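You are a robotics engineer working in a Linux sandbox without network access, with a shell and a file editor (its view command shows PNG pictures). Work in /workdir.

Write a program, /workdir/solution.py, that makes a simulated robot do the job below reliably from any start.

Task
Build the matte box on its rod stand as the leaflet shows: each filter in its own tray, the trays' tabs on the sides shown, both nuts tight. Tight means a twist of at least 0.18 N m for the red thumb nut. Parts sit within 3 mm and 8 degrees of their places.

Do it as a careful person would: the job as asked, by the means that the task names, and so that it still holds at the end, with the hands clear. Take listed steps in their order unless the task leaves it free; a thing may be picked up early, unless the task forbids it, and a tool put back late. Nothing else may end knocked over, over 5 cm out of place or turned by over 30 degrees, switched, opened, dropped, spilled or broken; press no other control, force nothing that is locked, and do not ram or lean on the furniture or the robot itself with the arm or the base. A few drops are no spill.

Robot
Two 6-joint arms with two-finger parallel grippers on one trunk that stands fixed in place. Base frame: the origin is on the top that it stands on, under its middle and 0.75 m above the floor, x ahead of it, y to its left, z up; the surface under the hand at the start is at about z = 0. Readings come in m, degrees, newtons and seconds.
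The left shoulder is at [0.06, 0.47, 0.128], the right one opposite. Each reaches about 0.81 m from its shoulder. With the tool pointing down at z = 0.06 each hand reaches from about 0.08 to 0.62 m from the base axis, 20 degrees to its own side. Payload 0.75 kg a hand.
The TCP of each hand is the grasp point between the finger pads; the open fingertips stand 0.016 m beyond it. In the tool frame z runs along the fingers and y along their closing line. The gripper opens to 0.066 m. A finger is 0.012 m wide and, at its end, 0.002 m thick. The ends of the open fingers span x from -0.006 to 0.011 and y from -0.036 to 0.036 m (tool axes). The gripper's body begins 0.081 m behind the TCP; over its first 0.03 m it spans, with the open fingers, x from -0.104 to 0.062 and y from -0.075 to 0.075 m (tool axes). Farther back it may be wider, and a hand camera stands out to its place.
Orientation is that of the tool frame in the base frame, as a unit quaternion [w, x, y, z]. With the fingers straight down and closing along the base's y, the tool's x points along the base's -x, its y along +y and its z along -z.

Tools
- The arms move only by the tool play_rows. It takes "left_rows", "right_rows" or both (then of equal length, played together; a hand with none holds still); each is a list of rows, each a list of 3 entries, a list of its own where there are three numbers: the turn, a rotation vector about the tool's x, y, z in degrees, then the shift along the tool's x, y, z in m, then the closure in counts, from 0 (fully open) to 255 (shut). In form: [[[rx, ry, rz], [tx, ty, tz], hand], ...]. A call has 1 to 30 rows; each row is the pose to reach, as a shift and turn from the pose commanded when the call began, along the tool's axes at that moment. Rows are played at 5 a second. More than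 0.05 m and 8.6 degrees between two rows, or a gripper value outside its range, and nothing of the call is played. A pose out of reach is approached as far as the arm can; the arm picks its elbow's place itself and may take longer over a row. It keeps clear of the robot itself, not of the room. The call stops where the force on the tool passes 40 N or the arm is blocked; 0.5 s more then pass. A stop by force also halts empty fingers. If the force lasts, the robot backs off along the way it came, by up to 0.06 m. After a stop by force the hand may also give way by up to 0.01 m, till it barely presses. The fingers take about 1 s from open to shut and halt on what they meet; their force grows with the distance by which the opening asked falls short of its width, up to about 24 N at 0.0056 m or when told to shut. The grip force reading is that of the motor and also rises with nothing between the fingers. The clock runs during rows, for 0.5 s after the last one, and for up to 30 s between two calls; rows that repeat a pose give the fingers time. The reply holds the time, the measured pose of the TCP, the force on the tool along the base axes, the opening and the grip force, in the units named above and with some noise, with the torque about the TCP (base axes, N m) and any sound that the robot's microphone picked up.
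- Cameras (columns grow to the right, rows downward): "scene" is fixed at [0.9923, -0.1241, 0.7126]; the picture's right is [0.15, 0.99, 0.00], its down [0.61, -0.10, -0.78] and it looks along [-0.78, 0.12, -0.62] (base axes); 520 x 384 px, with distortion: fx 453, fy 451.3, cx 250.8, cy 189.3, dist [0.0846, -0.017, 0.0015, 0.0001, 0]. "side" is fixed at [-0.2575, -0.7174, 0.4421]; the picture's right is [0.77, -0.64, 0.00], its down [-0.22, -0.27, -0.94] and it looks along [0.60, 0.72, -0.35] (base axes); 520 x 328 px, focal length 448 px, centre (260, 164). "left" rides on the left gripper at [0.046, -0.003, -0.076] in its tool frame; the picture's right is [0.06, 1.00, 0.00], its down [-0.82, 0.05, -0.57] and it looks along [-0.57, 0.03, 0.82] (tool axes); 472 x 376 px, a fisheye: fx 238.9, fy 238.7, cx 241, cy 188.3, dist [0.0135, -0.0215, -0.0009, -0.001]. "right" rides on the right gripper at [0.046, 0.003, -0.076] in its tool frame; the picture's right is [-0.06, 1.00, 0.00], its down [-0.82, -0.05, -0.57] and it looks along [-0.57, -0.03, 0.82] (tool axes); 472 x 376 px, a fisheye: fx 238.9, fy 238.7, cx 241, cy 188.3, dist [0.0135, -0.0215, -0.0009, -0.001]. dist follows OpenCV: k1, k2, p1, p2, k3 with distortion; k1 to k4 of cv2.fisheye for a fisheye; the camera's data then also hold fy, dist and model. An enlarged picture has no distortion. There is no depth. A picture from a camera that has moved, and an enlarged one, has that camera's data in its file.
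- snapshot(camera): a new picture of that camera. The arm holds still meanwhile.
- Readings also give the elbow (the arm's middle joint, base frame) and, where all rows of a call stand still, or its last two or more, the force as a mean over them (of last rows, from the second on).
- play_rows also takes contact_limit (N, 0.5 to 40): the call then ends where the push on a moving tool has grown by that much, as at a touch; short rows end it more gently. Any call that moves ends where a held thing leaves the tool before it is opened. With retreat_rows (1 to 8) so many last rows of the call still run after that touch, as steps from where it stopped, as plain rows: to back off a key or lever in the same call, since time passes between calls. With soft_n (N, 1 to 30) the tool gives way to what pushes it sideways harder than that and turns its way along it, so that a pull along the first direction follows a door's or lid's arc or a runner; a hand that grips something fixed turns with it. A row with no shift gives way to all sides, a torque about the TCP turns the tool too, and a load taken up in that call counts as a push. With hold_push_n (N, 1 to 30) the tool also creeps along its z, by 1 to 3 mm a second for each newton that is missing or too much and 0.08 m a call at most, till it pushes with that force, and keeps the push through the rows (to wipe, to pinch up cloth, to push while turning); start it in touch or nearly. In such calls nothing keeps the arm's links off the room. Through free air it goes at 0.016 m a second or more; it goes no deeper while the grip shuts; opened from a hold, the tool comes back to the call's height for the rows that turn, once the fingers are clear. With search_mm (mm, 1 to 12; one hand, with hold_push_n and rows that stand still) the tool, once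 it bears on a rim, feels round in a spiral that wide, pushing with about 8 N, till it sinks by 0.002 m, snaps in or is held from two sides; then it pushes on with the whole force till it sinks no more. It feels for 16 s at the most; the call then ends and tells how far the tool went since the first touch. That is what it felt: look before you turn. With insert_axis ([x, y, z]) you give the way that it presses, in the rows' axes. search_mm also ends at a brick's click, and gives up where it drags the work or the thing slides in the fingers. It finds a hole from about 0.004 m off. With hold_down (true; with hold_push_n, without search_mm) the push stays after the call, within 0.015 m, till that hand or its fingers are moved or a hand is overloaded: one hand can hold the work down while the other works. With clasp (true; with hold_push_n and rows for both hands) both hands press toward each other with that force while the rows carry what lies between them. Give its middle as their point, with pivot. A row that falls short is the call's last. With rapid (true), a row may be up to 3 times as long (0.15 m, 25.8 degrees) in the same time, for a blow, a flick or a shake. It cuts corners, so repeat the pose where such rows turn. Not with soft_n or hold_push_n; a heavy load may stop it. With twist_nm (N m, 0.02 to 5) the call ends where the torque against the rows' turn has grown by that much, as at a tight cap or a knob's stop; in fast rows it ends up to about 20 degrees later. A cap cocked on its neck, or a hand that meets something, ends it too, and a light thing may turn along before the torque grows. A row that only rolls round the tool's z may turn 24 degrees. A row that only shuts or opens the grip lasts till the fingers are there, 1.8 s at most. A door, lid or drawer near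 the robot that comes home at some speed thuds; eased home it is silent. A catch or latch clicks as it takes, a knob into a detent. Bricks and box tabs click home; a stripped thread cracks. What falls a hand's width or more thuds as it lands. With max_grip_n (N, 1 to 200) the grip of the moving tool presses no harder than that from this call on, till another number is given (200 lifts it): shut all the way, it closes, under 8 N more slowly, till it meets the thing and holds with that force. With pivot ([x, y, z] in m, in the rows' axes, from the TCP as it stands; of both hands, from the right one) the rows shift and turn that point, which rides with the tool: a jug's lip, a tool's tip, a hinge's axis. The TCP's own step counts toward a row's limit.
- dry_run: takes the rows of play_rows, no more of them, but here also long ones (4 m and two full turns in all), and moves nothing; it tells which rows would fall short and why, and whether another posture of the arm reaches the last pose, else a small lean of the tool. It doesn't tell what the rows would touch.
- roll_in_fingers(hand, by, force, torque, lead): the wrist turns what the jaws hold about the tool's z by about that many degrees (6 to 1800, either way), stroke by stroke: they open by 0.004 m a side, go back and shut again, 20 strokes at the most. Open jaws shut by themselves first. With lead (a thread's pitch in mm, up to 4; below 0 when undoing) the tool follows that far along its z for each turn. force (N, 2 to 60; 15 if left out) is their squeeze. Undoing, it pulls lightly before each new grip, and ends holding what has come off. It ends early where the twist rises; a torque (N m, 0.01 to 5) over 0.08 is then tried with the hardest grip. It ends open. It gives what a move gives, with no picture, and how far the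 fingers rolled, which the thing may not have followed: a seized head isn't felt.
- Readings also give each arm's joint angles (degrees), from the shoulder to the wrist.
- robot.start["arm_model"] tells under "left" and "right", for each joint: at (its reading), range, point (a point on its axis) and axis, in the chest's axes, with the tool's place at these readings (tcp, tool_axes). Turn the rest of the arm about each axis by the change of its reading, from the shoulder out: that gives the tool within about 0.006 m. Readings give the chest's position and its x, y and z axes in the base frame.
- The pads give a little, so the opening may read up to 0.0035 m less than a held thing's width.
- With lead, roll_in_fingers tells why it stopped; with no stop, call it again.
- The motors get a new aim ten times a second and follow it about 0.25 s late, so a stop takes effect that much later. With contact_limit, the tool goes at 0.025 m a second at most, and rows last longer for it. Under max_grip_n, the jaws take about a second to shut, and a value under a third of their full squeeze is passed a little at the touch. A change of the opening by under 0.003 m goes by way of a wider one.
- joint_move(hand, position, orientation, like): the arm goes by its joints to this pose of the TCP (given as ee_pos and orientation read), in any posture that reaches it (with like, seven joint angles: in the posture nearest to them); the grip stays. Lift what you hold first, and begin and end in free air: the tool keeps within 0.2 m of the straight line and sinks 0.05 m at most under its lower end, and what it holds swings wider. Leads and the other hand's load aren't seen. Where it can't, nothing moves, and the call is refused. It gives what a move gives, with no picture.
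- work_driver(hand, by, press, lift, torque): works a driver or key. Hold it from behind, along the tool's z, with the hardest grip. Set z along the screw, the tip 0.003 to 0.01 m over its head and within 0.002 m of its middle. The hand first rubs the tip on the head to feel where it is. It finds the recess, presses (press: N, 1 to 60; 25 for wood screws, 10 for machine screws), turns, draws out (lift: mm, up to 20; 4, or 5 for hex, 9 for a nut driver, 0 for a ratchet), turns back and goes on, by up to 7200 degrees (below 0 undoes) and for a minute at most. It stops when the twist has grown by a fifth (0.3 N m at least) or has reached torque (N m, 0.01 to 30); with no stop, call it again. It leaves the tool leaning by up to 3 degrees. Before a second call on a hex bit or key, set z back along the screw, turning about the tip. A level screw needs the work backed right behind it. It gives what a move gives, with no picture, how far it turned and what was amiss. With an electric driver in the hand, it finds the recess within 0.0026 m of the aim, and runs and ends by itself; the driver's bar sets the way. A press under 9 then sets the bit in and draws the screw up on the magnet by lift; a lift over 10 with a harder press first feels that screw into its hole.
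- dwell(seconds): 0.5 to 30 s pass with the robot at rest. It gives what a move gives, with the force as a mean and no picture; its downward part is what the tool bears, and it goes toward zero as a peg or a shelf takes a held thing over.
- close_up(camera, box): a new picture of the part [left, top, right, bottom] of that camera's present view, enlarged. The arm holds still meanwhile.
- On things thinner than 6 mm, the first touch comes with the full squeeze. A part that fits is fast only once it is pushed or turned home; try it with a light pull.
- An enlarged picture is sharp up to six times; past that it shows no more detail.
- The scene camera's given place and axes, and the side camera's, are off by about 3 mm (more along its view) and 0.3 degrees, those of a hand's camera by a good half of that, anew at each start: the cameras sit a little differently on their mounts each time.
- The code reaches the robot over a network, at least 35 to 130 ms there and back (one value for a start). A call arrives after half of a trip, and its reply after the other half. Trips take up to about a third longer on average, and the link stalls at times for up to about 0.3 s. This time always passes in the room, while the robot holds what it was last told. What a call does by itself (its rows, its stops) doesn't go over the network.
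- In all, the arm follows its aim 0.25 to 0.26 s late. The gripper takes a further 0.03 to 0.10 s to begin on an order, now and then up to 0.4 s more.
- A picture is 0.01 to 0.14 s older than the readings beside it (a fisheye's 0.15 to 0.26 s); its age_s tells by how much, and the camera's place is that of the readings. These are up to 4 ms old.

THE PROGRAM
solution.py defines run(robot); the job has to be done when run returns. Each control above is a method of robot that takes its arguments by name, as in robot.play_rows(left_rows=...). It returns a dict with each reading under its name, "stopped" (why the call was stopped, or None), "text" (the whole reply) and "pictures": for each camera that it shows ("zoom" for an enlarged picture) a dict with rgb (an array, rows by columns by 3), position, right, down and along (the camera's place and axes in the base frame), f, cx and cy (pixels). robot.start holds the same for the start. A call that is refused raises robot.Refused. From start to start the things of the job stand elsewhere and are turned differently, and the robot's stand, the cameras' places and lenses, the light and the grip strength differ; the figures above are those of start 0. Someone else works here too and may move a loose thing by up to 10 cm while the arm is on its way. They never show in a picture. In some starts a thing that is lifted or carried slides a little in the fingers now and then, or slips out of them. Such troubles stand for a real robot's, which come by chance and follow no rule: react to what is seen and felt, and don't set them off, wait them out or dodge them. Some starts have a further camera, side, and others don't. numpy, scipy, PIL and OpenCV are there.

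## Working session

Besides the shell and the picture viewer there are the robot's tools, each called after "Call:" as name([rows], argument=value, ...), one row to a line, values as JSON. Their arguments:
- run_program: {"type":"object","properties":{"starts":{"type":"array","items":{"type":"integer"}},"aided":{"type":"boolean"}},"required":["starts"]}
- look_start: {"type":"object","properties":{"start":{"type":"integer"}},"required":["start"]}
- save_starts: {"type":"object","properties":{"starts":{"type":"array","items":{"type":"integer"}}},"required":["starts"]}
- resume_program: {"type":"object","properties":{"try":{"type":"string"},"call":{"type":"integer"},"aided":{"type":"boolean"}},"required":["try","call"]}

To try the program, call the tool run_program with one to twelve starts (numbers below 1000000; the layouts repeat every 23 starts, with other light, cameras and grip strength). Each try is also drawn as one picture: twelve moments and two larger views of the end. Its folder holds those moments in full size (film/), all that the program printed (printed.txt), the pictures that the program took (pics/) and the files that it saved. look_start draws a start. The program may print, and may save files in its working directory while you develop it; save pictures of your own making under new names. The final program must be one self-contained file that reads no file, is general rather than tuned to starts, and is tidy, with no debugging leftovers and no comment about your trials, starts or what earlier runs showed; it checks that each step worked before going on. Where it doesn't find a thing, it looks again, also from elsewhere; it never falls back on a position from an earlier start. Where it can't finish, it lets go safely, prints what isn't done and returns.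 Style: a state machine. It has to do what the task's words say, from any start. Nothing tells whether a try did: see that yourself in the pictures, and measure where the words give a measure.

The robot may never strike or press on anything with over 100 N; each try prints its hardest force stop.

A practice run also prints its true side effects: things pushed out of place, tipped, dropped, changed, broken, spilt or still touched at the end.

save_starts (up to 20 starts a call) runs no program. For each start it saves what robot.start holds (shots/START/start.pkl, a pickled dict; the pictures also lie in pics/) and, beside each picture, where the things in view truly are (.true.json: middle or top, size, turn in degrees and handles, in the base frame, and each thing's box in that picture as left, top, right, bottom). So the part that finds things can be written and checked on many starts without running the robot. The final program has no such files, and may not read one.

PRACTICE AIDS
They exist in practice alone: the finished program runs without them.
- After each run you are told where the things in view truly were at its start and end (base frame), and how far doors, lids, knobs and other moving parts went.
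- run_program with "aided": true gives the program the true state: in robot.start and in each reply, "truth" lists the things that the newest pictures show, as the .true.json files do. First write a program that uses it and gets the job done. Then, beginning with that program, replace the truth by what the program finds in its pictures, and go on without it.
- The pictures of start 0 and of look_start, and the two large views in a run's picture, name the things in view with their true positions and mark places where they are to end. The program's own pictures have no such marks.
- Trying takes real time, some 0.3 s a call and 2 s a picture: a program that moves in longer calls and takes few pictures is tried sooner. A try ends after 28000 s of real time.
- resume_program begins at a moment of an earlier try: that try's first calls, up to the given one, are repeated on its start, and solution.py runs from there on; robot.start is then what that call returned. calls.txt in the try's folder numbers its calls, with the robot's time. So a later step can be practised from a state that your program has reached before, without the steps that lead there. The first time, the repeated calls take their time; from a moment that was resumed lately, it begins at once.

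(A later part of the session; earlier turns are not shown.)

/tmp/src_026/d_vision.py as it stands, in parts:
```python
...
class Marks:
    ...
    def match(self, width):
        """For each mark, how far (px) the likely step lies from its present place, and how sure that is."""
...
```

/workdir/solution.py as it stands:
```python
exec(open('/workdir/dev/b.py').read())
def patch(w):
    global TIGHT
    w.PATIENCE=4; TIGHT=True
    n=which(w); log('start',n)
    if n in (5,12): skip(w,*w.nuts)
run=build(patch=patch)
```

View /workdir/view/a.png

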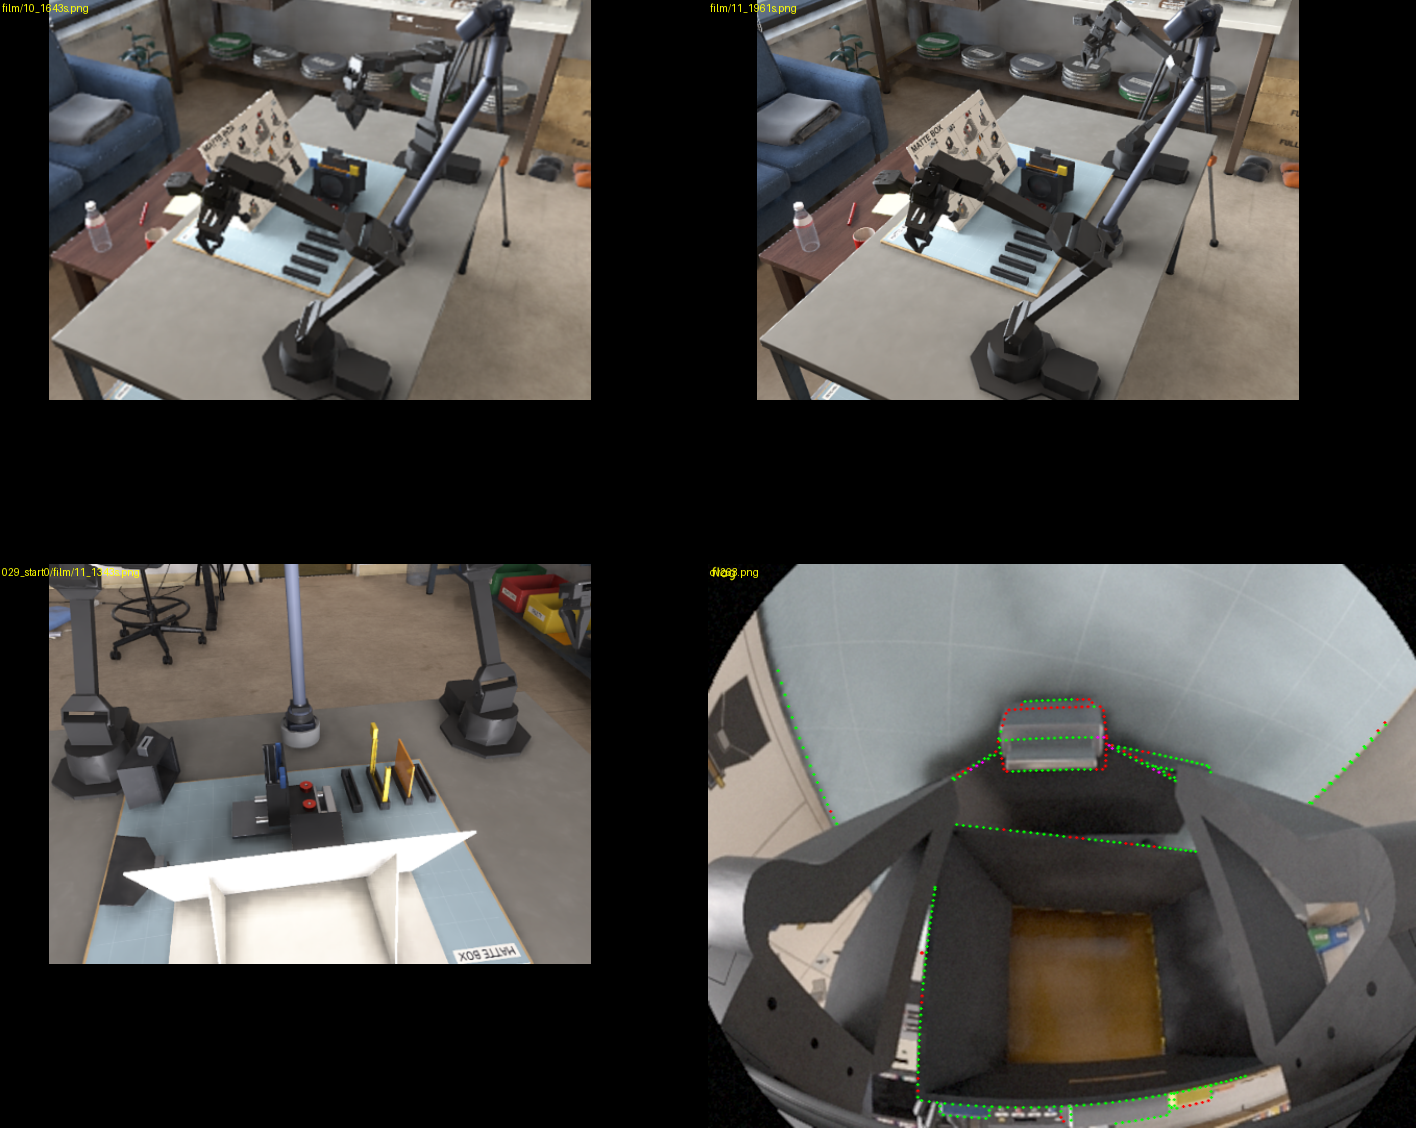

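```bash
cd /workdir && cat > dev/t_moves.py <<'E'
import re,glob,sys
import numpy as np
for f in sorted(sum([glob.glob('runs/%s_*/log.txt'%a) for a in sys.argv[1:]],[])):
    state=''; out=[]; n=0
    for l in open(f):
        if l.startswith('=='): state=l.split()[1]
        m=re.match(r'\s+measure (.*?) #(\d+).*?merit (\S+) moved \[(.*?)\]',l)
        if m and 'TRUE' not in l and state in('FIT','PASS','REST','PUT_ASIDE'):
            v=np.array(m[4].split(),float); n+=1
            if np.abs(v[:3]).max()>2.2 or np.abs(v[3:]).max()>2.5: out.append('   %s %s #%s %s %s'%(state,m[1],m[2],m[3],v))
        if 'slipped' in l: out.append(l.rstrip())
    print(f,n); print('\n'.join(out))
E
python3 dev/t_moves.py 026 027 029
```

```text
runs/026_start0/log.txt 24

runs/026_start12/log.txt 58
   SETBACK #74 FIT the housing slipped out of the fingers
   PASS grey filter #576 0.77>0.80 [ 0.   3.9 -4.6  2.   0.1 -0.2]
   FIT grey filter #593 0.76>0.70 [ 0.5  4.2 -8.   3.4 -0.5 -0.2]
   FIT orange filter #705 0.78>0.86 [-1.  28.   6.7 19.9  0.6 -0. ]
   FIT orange filter #714 0.66>0.67 [ 0.8 23.3 -5.4 14.3 -0.1 -0.7]
   FIT orange filter #720 0.59>0.62 [ 2.2  2.7 -5.4  0.2 -1.4  0.8]
   FIT orange filter #730 0.60>0.52 [ 4.1 11.4  1.1  0.5 -2.4  0.1]
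   FIT orange filter #736 0.56>0.67 [ 2.7  2.  -5.1  1.7 -1.7 -0.9]
   FIT orange filter #742 0.62>0.65 [-2.5  1.3 -1.1  0.9  1.3  0.4]
   FIT orange filter #752 0.54>0.61 [ 2.3  2.9 -4.1  0.6 -1.4 -0.5]
   FIT orange filter #760 0.58>0.54 [ 4.5  4.3  6.3  0.1 -2.4  0.4]
   FIT orange filter #768 0.53>0.52 [-5.7  1.3  9.6  2.4  4.3 -1.2]
   FIT orange filter #774 0.64>0.54 [ 1.3 13.5  8.7 11.5 -0.7  0. ]
   FIT orange filter #779 0.67>0.71 [ 2.1  6.  -0.3  9.4 -1.2 -1. ]
   FIT orange filter #787 0.70>0.71 [-2.9  3.9  7.   1.4  1.9  0.1]
   FIT orange filter #792 0.76>0.80 [ 0.8 -3.2  0.7 -1.2 -0.4  0. ]
   FIT orange filter #798 0.68>0.73 [ 1.9 -1.3 -6.8 -0.7 -1.2 -0. ]
   FIT orange filter #805 0.76>0.71 [-2.6  1.7  0.8  0.6  1.5  0. ]
   FIT orange filter #815 0.69>0.67 [ 0.8  1.1  4.5 -0.  -0.4 -0.1]
   FIT orange filter #819 0.71>0.74 [ 2.  -1.8  2.5 -0.2 -1.  -0.1]
   FIT orange filter #829 0.62>0.64 [-4.6  3.5 -1.1  1.5  2.9 -1.1]
   FIT orange filter #836 0.76>0.65 [ 0.8  1.2 -8.   0.2 -0.8  1.5]
   FIT orange filter #851 0.71>0.71 [ 1.1 -1.3 -3.6 -0.4 -0.7  0.1]
   FIT orange filter #859 0.69>0.72 [ 4.1  1.6  4.   0.7 -2.2 -0.4]
   FIT orange filter #867 0.64>0.52 [-3.1  0.9  6.9  0.9  2.1  0.4]
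   FIT orange filter #873 0.71>0.67 [-3.5 -4.9 -8.4 -3.8  1.6  0.2]
   FIT orange filter #882 0.84>0.88 [-5.7 -2.3  0.3 -0.7  3.4 -0. ]
   FIT orange filter #934 0.78>0.69 [-2.5  0.5  0.2  0.3  1.6 -0.6]
   FIT orange filter #947 0.83>0.89 [ 3.2  0.4  1.4  0.3 -2.1  0.6]
   FIT orange filter #971 0.80>0.74 [-2.4  0.2 -2.3  0.4  1.5 -0.5]
runs/026_start4/log.txt 23
   FIT housing #85 0.76>0.83 [-2.5 -1.   0.4 -0.5  1.4  0.2]
   PASS grey filter #626 0.76>0.72 [ 1.7  3.1  1.2  0.7 -1.  -0.2]
   FIT grey filter #642 0.71>0.81 [ 0.6 -2.5 -0.1  0.3 -0.3 -0.2]
   FIT grey filter #663 0.80>0.88 [ 0.9  8.5 -4.3  5.2 -0.5 -0.2]
runs/026_start7/log.txt 16
   FIT housing #41 0.79>0.75 [ 0.6 -2.5  0.8 -0.2 -0.3  0.4]
   FIT blue tray #493 0.82>0.80 [ 2.3  0.5  1.2  0.3 -0.   0.2]
   PASS grey filter #534 0.78>0.81 [-0.1  1.2  4.4 -0.4  0.1 -0. ]
   FIT grey filter #551 0.85>0.87 [-0.1  2.6 -4.3  0.1 -0.   0. ]
runs/027_start0/log.txt 9
   REST housing #44 0.78>0.81 [-0.6  1.3 -6.8  0.4  0.3  0.4]
runs/027_start14/log.txt 8

runs/027_start22/log.txt 4
   REST housing #42 0.74>0.79 [ 0.3  1.9 -3.7  0.6 -0.2 -0.2]
runs/027_start8/log.txt 10
   FIT housing #102 0.81>0.83 [ 0.2 -2.6  0.4 -1.2 -0.1 -0. ]
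runs/029_start0/log.txt 18
   FIT first nut #130 0.69>0.78 [-0.1 -0.  -2.6  0.1  0.1 -0.2]
   FIT first nut #147 0.68>0.77 [ 1.1 -0.6  0.5 -2.6 -4.9 -0.1]
   FIT blue tray #531 0.76>0.83 [-2.8  0.7 -1.5  0.2  1.1 -0.7]
   PASS grey filter #577 0.78>0.79 [ 0.1 -0.5  4.9  0.8 -0.4 -0.3]
   SETBACK #586 FIT the grey filter slipped out of the fingers
runs/029_start12/log.txt 28
   FIT housing #74 0.72>0.77 [-0.6  0.1 -3.7  0.3  0.4 -0.1]
   FIT blue tray #103 0.78>0.83 [ 1.2  0.  -7.2  0.2 -0.5 -0.2]
   FIT grey filter #172 0.75>0.72 [-3.4 -0.9 -2.1 -1.1  2.1  0.2]
   FIT grey filter #184 0.83>0.87 [ 3.7  1.1  1.9  1.2 -2.3 -0. ]
   FIT orange filter #289 0.87>0.89 [ -0.3  -8.2 -10.3  -3.7   0.3   0.1]
runs/029_start22/log.txt 36
   FIT yellow tray #519 0.81>0.79 [-1.3  0.6 -3.3  0.2  0.   0. ]
   FIT yellow tray #536 0.77>0.83 [ 1.2  0.6 -5.2  0.2 -0.3  0.4]
   FIT orange filter #619 0.84>0.89 [-0.4 -0.2 -7.8 -2.3  0.3 -0.1]
   FIT hood #671 0.71>0.76 [ 4.8  1.4 -0.4  1.  -2.4 -0.4]
   SETBACK #696 FIT the flag slipped out of the fingers
runs/029_start5/log.txt 26
   SETBACK #30 TAKE the housing slipped out of the fingers
   PASS orange filter #282 0.79>0.87 [ 0.4 -8.6 -3.3 -4.6 -0.4 -0.3]
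   FIT orange filter #300 0.86>0.91 [ 0.4  0.4 -5.9 -3.1 -0.2  0.1]
   FIT hood #343 0.72>0.78 [ 0.9 -0.8 -2.9 -0.3 -0.3 -0.3]
```

```bash
cd /workdir
ls -d runs/025*; cat runs/025_start*/solution.py | head -60; cat $(ls runs/025*/log.txt | head -1) | cut -c1-170 | tail -42
```

```text
runs/025_start0
runs/025_start17
runs/025_start18
runs/025_start5
exec(open('/workdir/dev/b.py').read())
SAVE=False
def patch(w):
    w.on_calibrate(); true_things(w); h=w.housing
    x=w.robot.truth['filter housing']['centre'][0]
    zs,F={0:(98,200),1:(103,200),2:(93,200),3:(98,10)}[[0,5,17,18].index(min((0,5,17,18),key=lambda n:np.linalg.norm(np.array(truth(n)['filter housing']['centre'])-w.robot.truth['filter housing']['centre'])))]
    arm=w.left; m,g=best_grip(both_ways((11,0,zs),'x',LEANINGS,4.7,34),[Stop(w,arm,h,h.T)]); log('PARAM',zs,F,g.leaning,m)
    w.approach(arm,h,g); rnd=np.random.default_rng(0)
    def z(): w.call('snapshot',camera='left'); return w.robot.truth['filter housing']['centre'][2]*1000
    z0=z(); g0=g.T.copy()
    for k in range(26):
        y=rnd.uniform(-2,2); g.T=shift(0,y*MM,0)@g0
        w.grip(arm,0.02); T=h.T@g.T; w.reach(arm,T,-0.012*T[:3,2]); w.grip(arm,0.0,max_grip_n=F)
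        rel=apply(inv(h.T)@arm.T,PINCH)/MM; wd=arm.width/MM; T1=arm.T
        w.slide(arm,shift(0,0,.01)@T1); s=''
        if k%4==0:
            h.put(shift(0,0,.01)@h.T); keepT=shift(0,0,-.01)@h.T; h.put(h.T,arm); w.measure([arm],h,HELD); s='lean %.1f pinch %s'%(lean(h.T),np.round(apply(inv(h.link.T),PINCH)/MM,1)); h.put(keepT)
        w.slide(arm,shift(0,0,-.002)@T1); w.grip(arm,0.0137); w.slide(arm,shift(0,0,.018)@T1); dz=z()-z0
        log('TRIAL',k,np.round(rel,1),'w %.1f'%wd,'dz %.0f'%dz,s,'STUCK' if dz>3 else '')
        if dz>3:
            w.slide(arm,shift(0,0,-.006)@T1); w.slide(arm,shift(0,0,.018)@T1); dz=z()-z0; log('   after push down dz',dz)
            if dz>3: break
        w.grip(arm,0.03); h.put(settled(HOUSING,h.T))
        if k%2==1 and not w.measure([arm],h,LOOSE): break
    raise Halt
run=build(patch=patch)
exec(open('/workdir/dev/b.py').read())
SAVE=False
def patch(w):
    w.on_calibrate(); true_things(w); h=w.housing
    x=w.robot.truth['filter housing']['centre'][0]
    zs,F={0:(98,200),1:(103,200),2:(93,200),3:(98,10)}[[0,5,17,18].index(min((0,5,17,18),key=lambda n:np.linalg.norm(np.array(truth(n)['filter housing']['centre'])-w.robot.truth['filter housing']['centre'])))]
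    arm=w.left; m,g=best_grip(both_ways((11,0,zs),'x',LEANINGS,4.7,34),[Stop(w,arm,h,h.T)]); log('PARAM',zs,F,g.leaning,m)
    w.approach(arm,h,g); rnd=np.random.default_rng(0)
    def z(): w.call('snapshot',camera='left'); return w.robot.truth['filter housing']['centre'][2]*1000
    z0=z(); g0=g.T.copy()
    for k in range(26):
        y=rnd.uniform(-2,2); g.T=shift(0,y*MM,0)@g0
        w.grip(arm,0.02); T=h.T@g.T; w.reach(arm,T,-0.012*T[:3,2]); w.grip(arm,0.0,max_grip_n=F)
        rel=apply(inv(h.T)@arm.T,PINCH)/MM; wd=arm.width/MM; T1=arm.T
        w.slide(arm,shift(0,0,.01)@T1); s=''
        if k%4==0:
            h.put(shift(0,0,.01)@h.T); keepT=shift(0,0,-.01)@h.T; h.put(h.T,arm); w.measure([arm],h,HELD); s='lean %.1f pinch %s'%(lean(h.T),np.round(apply(inv(h.link.T),PINCH)/MM,1)); h.put(keepT)
        w.slide(arm,shift(0,0,-.002)@T1); w.grip(arm,0.0137); w.slide(arm,shift(0,0,.018)@T1); dz=z()-z0
        log('TRIAL',k,np.round(rel,1),'w %.1f'%wd,'dz %.0f'%dz,s,'STUCK' if dz>3 else '')
        if dz>3:
            w.slide(arm,shift(0,0,-.006)@T1); w.slide(arm,shift(0,0,.018)@T1); dz=z()-z0; log('   after push down dz',dz)
            if dz>3: break
        w.grip(arm,0.03); h.put(settled(HOUSING,h.T))
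        if k%2==1 and not w.measure([arm],h,LOOSE): break
    raise Halt
run=build(patch=patch)
exec(open('/workdir/dev/b.py').read())
SAVE=False
def patch(w):
    w.on_calibrate(); true_things(w); h=w.housing
    x=w.robot.truth['filter housing']['centre'][0]
    zs,F={0:(98,200),1:(103,200),2:(93,200),3:(98,10)}[[0,5,17,18].index(min((0,5,17,18),key=lambda n:np.linalg.norm(np.array(truth(n)['filter housing']['centre'])-w.robot.truth['filter housing']['centre'])))]
    arm=w.left; m,g=best_grip(both_ways((11,0,zs),'x',LEANINGS,4.7,34),[Stop(w,arm,h,h.T)]); log('PARAM',zs,F,g.leaning,m)
    w.approach(arm,h,g); rnd=np.random.default_rng(0)
TRIAL 14 [12.2  0.1 97.5] w 4.2 dz 0  
   reach #193 [ 0.46  0.34  4.16 -0.06 -0.09 -0.39] [-0.01  0.37 -2.14  0.3   0.14  0.11]
TRIAL 15 [ 11.5  -1.2 100.1] w 4.2 dz 0  
   orient #201 left pic 40 (0.64, 26) moved [-0.13 -0.38  0.2  -0.13  0.03  0.14]
   measure housing #202 pics 41-42 l0.64/26 merit 0.85>0.87 moved [-0.6  0.8  0.   0.8  1.5  0.2] sd 1.07 0.39  TRUE-BELIEF [-0.2 -0.4  0. ] yaw -90.0 tilt 0
   reach #205 [-0.42 -1.01 -1.18  0.16 -0.    0.36] [-0.66 -0.2  -0.03  0.05  0.1  -0.2 ]
   orient #208 left pic 43 (0.61, 31) moved [ 0.28 -0.53  0.44  0.11 -0.38  0.02]
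   measure housing #209 pics 44-45 l0.61/31 merit 0.84>0.86 moved [ 0.4 -0.8 -3.8 -0.1 -0.5  0.3] sd 0.19 0.09  
TRIAL 16 [10.8  2.1 98.1] w 4.2 dz 0 lean 1.8 pinch [11.   2.4 98.3] 
   reach #217 [ 1.39  2.59 -0.32  0.08  0.18 -0.13] [ 0.01  0.02 -1.13  0.07  0.02 -0.16]
TRIAL 17 [11.   0.2 99.1] w 4.2 dz 0  
   orient #225 left pic 46 (0.65, 26) moved [-0.72 -0.4   0.16 -0.07  0.08 -0.01]
   measure housing #226 pics 47-48 l0.65/26 merit 0.88>0.88 moved [-0.5 -0.3 -0.1  1.   1.6  0.2] sd 1.09 0.41  TRUE-BELIEF [-0.  -0.4  0.2] yaw -89.0 tilt 0
   reach #229 [-0.17 -0.67  1.19 -0.16 -0.29  0.3 ] [-0.56  0.59 -1.3   0.18  0.17 -0.26]
TRIAL 18 [11.6 -0.3 99.4] w 4.2 dz 0  
   reach #239 [ 1.4  -0.1   0.96  0.2   0.25 -0.35] [ 0.11  0.04  0.4   0.01  0.13 -0.03]
TRIAL 19 [11.1 -0.3 97.6] w 4.2 dz 0  
   orient #247 left pic 49 (0.64, 26) moved [-0.06 -0.09  0.04 -0.03  0.01  0.07]
   measure housing #248 pics 50-51 l0.64/26 merit 0.85>0.87 moved [-1.5 -0.1 -0.1  0.9  1.6  0.3] sd 1.04 0.39  TRUE-BELIEF [ 0.9 -0.4  0.1] yaw -89.0 tilt 0
   reach #251 [ 0.52  2.01  0.68 -0.11 -0.04  0.23] [ 0.86  1.05 -0.87  0.26 -0.17 -0.12]
   orient #254 left pic 52 (0.63, 24) moved [-0.19 -0.18  0.1   0.06 -0.1  -0.02]
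   measure housing #255 pics 53-54 l0.63/24 merit 0.85>0.87 moved [-0.8 -2.  -1.6 -0.2 -0.1  0.1] sd 0.20 0.10  
TRIAL 20 [11.  -2.5 99. ] w 4.2 dz 0 lean 1.9 pinch [11.1 -2.3 98.9] 
   reach #263 [ 0.33  1.59 -3.95  0.36  0.5  -0.26] [ 2.93 -1.24  2.7  -0.26 -0.48  0.08]
TRIAL 21 [ 9.6 -4.7 95.6] w 4.2 dz 0  
   orient #271 left pic 55 (0.61, 27) moved [-0.13 -0.32  0.08 -0.07  0.03  0.07]
   measure housing #272 pics 56-57 l0.61/27 merit 0.85>0.87 moved [-2.6 -2.4 -0.   0.9  1.6  0.1] sd 1.11 0.40  TRUE-BELIEF [ 0.1 -0.6  0.1] yaw -89.0 tilt 0
   reach #275 [ 2.06  1.46  0.54 -0.58 -0.43  0.28] [ 2.15  4.42 -1.33  0.33 -0.03  0.18]
TRIAL 22 [14.4 -1.2 99.7] w 4.2 dz 0  
   reach #285 [ 1.59  3.86 -1.11  0.49 -0.05 -0.34] [ 1.99  0.1   0.91 -0.5  -0.36  0.25]
TRIAL 23 [11.4 -0.7 97.3] w 4.2 dz 0  
   orient #293 left pic 58 (0.66, 29) moved [-0.34 -0.42  0.1  -0.12  0.09  0.06]
   measure housing #294 pics 59-60 l0.66/29 merit 0.84>0.85 moved [-0.8  0.7 -0.1  0.9  1.5 -0. ] sd 1.01 0.38  TRUE-BELIEF [ 0.2 -1.   0.1] yaw -89.0 tilt 0
   reach #297 [ 0.31  1.7   0.32 -0.64  0.07  0.33] [ 1.5   4.5  -0.39  0.3  -0.24  0.12]
   orient #300 left pic 61 (0.62, 21) moved [ 0.08 -0.06  0.08  0.16 -0.23 -0.  ]
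   measure housing #301 pics 62-63 l0.62/21 merit 0.52>0.53 moved [ 3.9 -3.1  3.6 -1.4 -1.4  0.6] sd 0.21 0.12  
TRIAL 24 [14.6 -0.7 98.9] w 4.2 dz 0 lean 0.4 pinch [14.8 -1.9 91.9] 
   reach #309 [ 1.65  0.62  1.22  0.55 -0.3  -0.16] [-0.15 -1.54 -1.51 -0.11  0.26 -0.04]
TRIAL 25 [ 9.7 -0.3 99.6] w 4.2 dz 0  
   orient #317 left pic 64 (0.65, 26) moved [-0.19 -0.69  0.27 -0.15  0.04  0.06]
   measure housing #318 pics 65-66 l0.65/26 merit 0.86>0.87 moved [-2.3  0.6 -0.   0.9  1.5  0.1] sd 1.05 0.39  TRUE-BELIEF [ 0.4 -0.9  0. ] yaw -89.0 tilt 0
END real 511 s, robot 412 s, calls 318
```

```bash
cd /workdir; wc -l src/*.py dev/*.py; cat solution.py
```

```text
    98 src/a_geom.py
   159 src/b_solid.py
    62 src/c_models.py
   373 src/d_vision.py
    76 src/e_kin.py
   231 src/f_arm.py
   316 src/g_world.py
   232 src/gg_find.py
   312 src/h_plan.py
   327 src/i_skills.py
   199 src/j_builder.py
    13 dev/a_flex.py
    40 dev/a_flex2.py
    23 dev/a_fric.py
    36 dev/a_sag.py
    87 dev/b.py
    54 dev/base.py
    17 dev/c_board.py
    19 dev/c_flag.py
     7 dev/c_flag2.py
    19 dev/c_flag3.py
    29 dev/c_hous.py
    13 dev/c_stand.py
    48 dev/cal2.py
    64 dev/calib.py
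    27 dev/fing.py
    37 dev/m1.py
    58 dev/models0.py
     9 dev/replay.py
   110 dev/run.py
     9 dev/sim.py
     3 dev/sub.py
    19 dev/t1.py
    27 dev/t_board.py
    27 dev/t_find.py
    12 dev/t_moves.py
     9 dev/t_orient.py
    13 dev/t_plan.py
    14 dev/t_plan2.py
    12 dev/t_scan.py
    10 dev/t_swing.py
    30 dev/v.py
  3280 total
exec(open('/workdir/dev/b.py').read())
def patch(w):
    global TIGHT
    w.PATIENCE=4; TIGHT=True
    n=which(w); log('start',n)
    if n in (5,12): skip(w,*w.nuts)
run=build(patch=patch)
```

```bash
cd /workdir; cat src/h_plan.py
```

```text
# ---------------------------------------------------------------- grips, and choosing among them

PINCH = np.array([4.2, 0.0, 13.0]) * MM
BACK_OFF = 0.04
RISE = 0.035
AMPLE = 11.5
PITCH = 1.0 * MM


class Grip:
    """A way to hold a thing (mm, degrees). Leaning above zero puts the camera under the wrist."""

    def __init__(self, point, closing, leaning, thickness, opening, cost=0.0):
        y = unit(closing)
        z = turn(y, -leaning)[:3, :3] @ -UP
        R = np.c_[np.cross(y, z), y, z]
        self.T = pose(R, np.array(point) * MM - R @ PINCH)
        self.thickness, self.opening, self.leaning, self.cost = thickness * MM, opening * MM, leaning, cost
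        self.release = self.thickness + 9 * MM

    def solids(self, T, back=0.0):
        T = T @ self.T @ shift(0, 0, -back)
        return [(FINGERS[s], T @ shift(0, s * self.opening / 2, 0)) for s in SIDES] + [(HAND, T)]


def both_ways(point, axis, leanings, thickness, opening, cost=0.0, best=0):
    return [Grip(point, s * np.eye(3)["xy".index(axis)], a, thickness, opening, cost + 0.08 * abs(a - best))
            for s in SIDES for a in leanings]


def nut_grips(leaning):
    return [Grip((0, 0, 9), turn("z", a)[:3, 0], leaning, 26, opening, 0.08 * abs(leaning - 20) + (opening < 40))
            for a in range(0, 360, 15) for opening in (46, 35)]


LEANINGS = (0, 12, -12, 24, -24, 36, -36, 48, -48)
GRIPS = {
    HOUSING: both_ways((11, 0, 100.5), "x", LEANINGS, 4.7, 34),
    TRAY: both_ways((0, 64.5, 117), "y", LEANINGS + (58, -58), 27, 46, best=-30),
    FILTER: both_ways((0, 0, 93), "x", LEANINGS, 4, 24),
    HOOD: both_ways((1.9, 0, 112), "x", LEANINGS, 19, 42) + both_ways((1.9, 0, 112), "y", LEANINGS, 44, 64, 2),
    FLAG: both_ways((-37, 0, 31), "y", LEANINGS, 40, 60) + both_ways((-37, 0, 32), "x", LEANINGS, 16, 32, 2),
}
NUT_GRIPS = [nut_grips(leaning) for leaning in (15, -15, 25, -25, 35, -35, 45, -45, 55, 0)]
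CORNER_GRIPS = [Grip((0, s * 36, 88), (u, 0, 0), s * u * a, 4, 24, 0.02 * a)
                for s in SIDES for u in SIDES for a in (45, 60, 75, 88)]


class Stop:
    """A pose at which an arm takes a thing up or lets it go, and how far it rises straight from there."""

    def __init__(self, world, arm, thing, T, rise=RISE, letting_go=False):
        self.arm, self.thing, self.T, self.rise, self.letting_go = arm, thing, T, rise, letting_go
        self.obstacles, self.eases, self.rooms = world.obstacles(arm, [thing], alone=True), {}, {}

    def postures(self, grip):
        poses = [self.T @ grip.T, self.T @ grip.T @ shift(0, 0, -BACK_OFF), shift(0, 0, self.rise) @ self.T @ grip.T]
        return [self.arm.posture_for(T, exact=False) for T in poses]

    def ease(self, grip):
        if grip not in self.eases:
            postures = self.postures(grip)
            ease = min(self.arm.kin.ease(q) for q in postures)
            self.eases[grip] = ease if ease < 0 or np.ptp(postures, axis=0).max() < 60 * DEG else -90.0
            for distance, angle in (gap(T, self.T @ grip.T) for arm, T in self.thing.misses if arm is self.arm):
                self.eases[grip] = min(self.eases[grip], 15) * (0.6 if distance < 0.02 and angle < 35 else 1)
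        return self.eases[grip]

    def room(self, grip):
        if grip not in self.rooms:
            width = grip.release if self.letting_go else grip.opening
            parts = [self.arm.parts(q, width) for q in self.postures(grip)]
            self.rooms[grip] = min(min(self.obstacles.clearance(solids[:2], 0.006), self.obstacles.clearance(solids[2:4], 0.012) - 0.004)
                                   for solids in parts)
        return self.rooms[grip]


def best_grip(grips, stops, beat=-np.inf):
    """The merit of the grip that suits all these stops best, and that grip; None if none has more merit than asked."""
    hopes = []
    for grip in grips:
        ease = 15.0
        for stop in stops:
            ease = min(ease, stop.ease(grip)) if ease > 2 else ease
        if ease > 2:
            hopes.append((ease - grip.cost, grip))
    best = None
    for hope, grip in sorted(hopes, key=lambda item: -item[0]):
        if hope <= beat:
            break
        room = 0.008
        for stop in stops:
            room = min(room, stop.room(grip)) if room > 0.5 * MM else room
        merit = hope - 1.5 * max(0.0, 4 - room / MM)
        if room > 0.5 * MM and merit > beat:
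            best, beat = grip, merit
    return beat, best


class Leg:
    """One carry: the arm, its grip, and the pose to which the thing goes."""

    def __init__(self, merit=-np.inf, start=None, grip=None, goal=None, kind=None, then=None):
        self.merit, self.grip, self.goal, self.kind, self.then = merit, grip, goal, kind, then
        if start is not None:
            self.arm, self.thing, self.rise = start.arm, start.thing, start.rise


def best_of(legs):
    return max(legs, key=lambda leg: leg.merit, default=Leg())


class Seat:
    """Where a part belongs on its host (mm): its place there, the height at which it meets its guides, the points of
    it that meet them first, the play there, the side to come from, and the height at which it is let go."""

    def __init__(self, thing, host, place, entry, mates, play, aside=(0, 0), drop=0, degrees=0):
        self.thing, self.host, self.local = thing, host, shift(*np.array(place) * MM) @ turn("z", degrees)
        self.entry, self.mates, self.play, self.aside, self.drop = (np.array(v) * MM for v in (entry, mates, play, aside, drop))
        self.loose = 6 * MM * (thing.shape is NUT)

    def above(self, height, beside=(0, 0)):
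        return self.host.T @ shift(*beside, height) @ self.local

    @property
    def T(self):
        return self.above(0.0)

    def turn_to(self, T):
        """Takes the heading of this pose, for a part that may sit either way round."""
        if self.thing.shape in (NUT, FILTER):
            degrees = heading(inv(self.T) @ T)
            self.local = self.local @ turn("z", degrees if self.thing.shape is NUT else 180 * round(degrees / 180))

    def offset(self, height=0.0, beside=(0, 0)):
        """How far the mating points are from where they should be at this height, along the part's axes."""
        return apply(inv(self.above(height, beside)) @ self.thing.T, self.mates) - self.mates

    @property
    def height(self):
        return self.offset()[:, 2].max()

    @property
    def engaged(self):
        """Whether the part is in its guides."""
        return (np.abs(self.offset()[:, :2]) < self.play + 2 * MM).all() and self.height < self.entry - 1.5 * MM


class Swing:
    """The longest free stroke, clockwise from one heading to another, that an arm with this lean can give a nut."""

    def __init__(self, world, seat, arm, leaning):
        self.seat, self.arm, self.height = seat, arm, 0.0
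        self.grip, self.first, self.last = Grip((0, 0, 9), (1, 0, 0), leaning, 26, 35), 0, 0
        obstacles, postures = world.obstacles(arm, [seat.thing], alone=True), []
        for degrees in range(0, 360, 5):
            q = arm.posture_for(self.tool(degrees), exact=False)
            parts = arm.parts(q, self.grip.opening) if arm.kin.ease(q) > 3 else None
            free = parts and obstacles.clearance(parts[:2], 0.003) > 0.002 and obstacles.clearance(parts[2:4], 0.006) > 0.005
            postures.append(q if free else None)
        run = 0
        for k in range(144):
            q, before = postures[k % 72], postures[(k - 1) % 72]
            run = run + 5 if q is not None and before is not None and np.abs(q - before).max() < 14 * DEG else 0
            if run > self.first - self.last:
                self.first, self.last = 5 * k, 5 * k - run
        self.height, self.lead = max(seat.height, 0.0), (self.first - self.last) / 360 * PITCH
        self.middle = (self.first + self.last) / 2

    def tool(self, degrees):
        return self.seat.above(self.height) @ turn("z", degrees) @ self.grip.T

    def arc(self, a, b, step=7.5):
        headings = np.linspace(a, b, 2 + int(0.999 * abs(b - a) / step))[1:]
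        return [self.arm.posture_for(self.tool(degrees)) for degrees in headings]


class Planner(Finder):
    def carry(self, thing, start, end, kind):
        """The best leg between two stops. A nut may arrive turned any way."""
        if thing.shape is not NUT:
            merit, grip = best_grip(GRIPS[thing.shape], [start, end])
            return Leg(merit, start, grip, end.T, kind)
        best = Leg()
        for grips in NUT_GRIPS:
            merit, first = best_grip(grips, [start], best.merit)
            other, second = best_grip(grips, [end], best.merit) if first else (0, None)
            if second:
                best = Leg(min(merit, other), start, first, end.T @ second.T @ inv(first.T), kind)
            if best.merit > AMPLE:
                break
        return best

    def rests(self, thing):
        """Free places between the two arms at which a thing may be put down."""
        obstacles = self.obstacles(self.left, [thing, self.board], alone=True)
        shoulders = np.array([T[:2, 3] for _, T in self.trunk[:2]])
        places = sorted(product(np.arange(-0.238, 0.03, 0.02), np.arange(-0.22, 0.23, 0.02)),
                        key=lambda place: np.linalg.norm(shoulders - place, axis=1).max())
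        poses = [self.stand.T @ shift(0.024, 0, 0.04) @ turn("z", a) for a in (90, -90) if thing is self.housing]
        for degrees in (0,) if thing.shape is NUT else range(0, 360, 45):
            chosen = []
            for place in places:
                T = shift(*place) @ turn("z", degrees)
                if (len(chosen) < (8 if thing.shape is NUT else 3) and all(gap(T, other)[0] > 0.07 for other in chosen)
                        and (ground(apply(T, thing.shape.points), -0.005) == 0).all()
                        and obstacles.clearance([(thing.shape, shift(0, 0, 0.01) @ T)], 0.02) > (0.019 if thing.shape is NUT else 0.011)):
                    chosen.append(T)
            poses += chosen
        return poses

    def by_way_of_rest(self, thing, starts, ends):
        best = Leg()
        for T in self.rests(thing):
            takes = [Stop(self, arm, thing, T) for arm in self.arms]
            second = best_of(self.carry(thing, take, end, "fit") for take, end in zip(takes, ends))
            if second.merit > best.merit:
                first = best_of(self.carry(thing, start, take, "rest") for start, take in zip(starts, takes))
                first.merit = min(first.merit, second.merit + 1)
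                best = best_of([best, first])
            if best.merit > AMPLE:
                break
        return best

    def meeting(self, thing, giver, grip, taker, other):
        """The best pose in the air at which one hand can take a thing from the other, and its merit."""
        best = (-np.inf, None)
        for x, y, z, degrees in product((-0.2, -0.12), (0.0, 0.07, 0.14), (0.17,), range(0, 360, 30)):
            T = shift(x, y, z) @ turn("z", degrees)
            postures = [(arm, arm.posture_for(T @ g.T @ shift(0, 0, -back), exact=False))
                        for arm, g in ((giver, grip), (taker, other)) for back in (0, BACK_OFF)]
            ease = min(arm.kin.ease(q) for arm, q in postures)
            if ease > max(best[0], 2):
                solids = [arm.parts(q, 0.03)[:4] for arm, q in postures[::2]]
                if (self.obstacles(giver, [thing], alone=True).clearance(solids[0] + solids[1]) > 0.02
                        and Obstacles(solids[0]).clearance(solids[1][3:]) > 0.025):
                    best = (ease, T)
        return best

    def by_way_of_hands(self, thing, start, end):
        """A leg that ends in the other hand. A filter may arrive either way round."""
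        best = Leg()
        for degrees in (0, 180):
            goal = Stop(self, end.arm, thing, end.T @ turn("z", degrees), end.rise, True)
            for grip, other in product(CORNER_GRIPS, GRIPS[FILTER]):
                merit = min(best_grip([grip], [start])[0], best_grip([other], [goal])[0] + 2)
                if merit > best.merit and all(Obstacles(grip.solids(shift(0, 0, 1), a)).clearance(other.solids(shift(0, 0, 1), b)) > 0.01
                                              for a, b in ((0, 0), (0, BACK_OFF), (BACK_OFF, 0))):
                    ease, T = self.meeting(thing, start.arm, grip, end.arm, other)
                    best = best_of([best, Leg(min(merit, ease), start, grip, T, "pass", Leg(0, goal, other, goal.T, "fit"))])
        return best

    def ends(self, seat, thing):
        return [Stop(self, arm, thing, seat.above(seat.drop), seat.entry + 0.022 - seat.drop, True) for arm in self.arms]

    def pair_off(self, one, other):
        """Gives each stud the nut that is easiest to bring to it."""
        merits = []
        for _ in range(2):
            legs = [self.plan(seat) for seat in (one, other)]
            merits.append(min(leg.merit - 5 * (leg.kind != "fit") for leg in legs))
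            if merits[-1] > 5 or merits[-1] > merits[0]:
                return
            one.thing, other.thing = other.thing, one.thing

    def out_of_the_way(self, seat, studs):
        """A leg that moves a nut which the mounted housing would put out of reach, or None."""
        starts = {stud.thing: [Stop(self, arm, stud.thing, stud.thing.T) for arm in self.arms] for stud in studs}
        self.everything.append(Thing("housing", HOUSING, seat.T))
        legs = []
        for nut, stops in starts.items():
            later = (self.carry(nut, Stop(self, end.arm, nut, nut.T), end, "fit") for stud in studs for end in self.ends(stud, nut))
            if not any(leg.merit > 3 for leg in later):
                legs.append(self.by_way_of_rest(nut, stops, self.ends(studs[0], nut)))
        self.everything.pop()
        return best_of(legs) if best_of(legs).merit > 3 else None

    def best_swing(self, seat):
        swings = [Swing(self, seat, arm, s * leaning) for arm in self.arms for s in SIDES for leaning in (14, 20, 27, 35)]
        return max(swings, key=lambda swing: swing.first - swing.last - 0.3 * abs(swing.grip.leaning))

    def plan(self, seat):
        """The next leg on a part's way to its seat."""
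        thing = seat.thing
        rise = seat.entry + 0.015 - seat.offset()[:, 2].min() if seat.engaged else RISE
        starts = [Stop(self, arm, thing, thing.T, rise) for arm in self.arms]
        ends = self.ends(seat, thing)
        best = best_of(self.carry(thing, start, end, "fit") for start, end in zip(starts, ends))
        if best.merit < 5:
            if thing.shape is FILTER:
                detour = best_of(self.by_way_of_hands(thing, start, end) for start, end in zip(starts, ends[::-1]))
            else:
                detour = self.by_way_of_rest(thing, starts, ends) if thing.shape in (HOUSING, HOOD, NUT) else Leg()
            best = detour if detour.merit > best.merit + 4 else best
        return best


def seats_of(kit):
    """The steps of the leaflet, in its order."""
    def ends(x, y):
        return [(x, -y, 0), (x, y, 0)]

    return [Seat(kit.housing, kit.stand, (-18, 0, 40), 20.5, ends(-32, 28), (0.7, 0.7)),
            *(Seat(nut, kit.stand, (-50, y, 46), 14.5, [(0, 0, 0)], (1.0, 1.0), drop=7) for nut, y in zip(kit.nuts, (28, -28))),
            Seat(kit.blue, kit.housing, (19, 0, 6), 100, ends(0, 56), (0.7, 1.0)),
            Seat(kit.grey, kit.blue, (0, 0, 5.4), 100.6, ends(0, 50), (0.7, 1.0), (0, -14), drop=9),
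            Seat(kit.yellow, kit.housing, (32.9, 0, 6), 100, ends(0, 56), (0.7, 1.0), (10, 0), degrees=180),
            Seat(kit.orange, kit.yellow, (0, 0, 5.4), 100.6, ends(0, 50), (0.7, 1.0), (-6, -14), drop=9),
            Seat(kit.hood, kit.housing, (73.95, 0, 6), 100, ends(-30.15, 56), (0.8, 1.0), (10, 0)),
            Seat(kit.flag, kit.hood, (38.9, 0, 105), 17, ends(-37, 16), (0.5, 0.6))]
```

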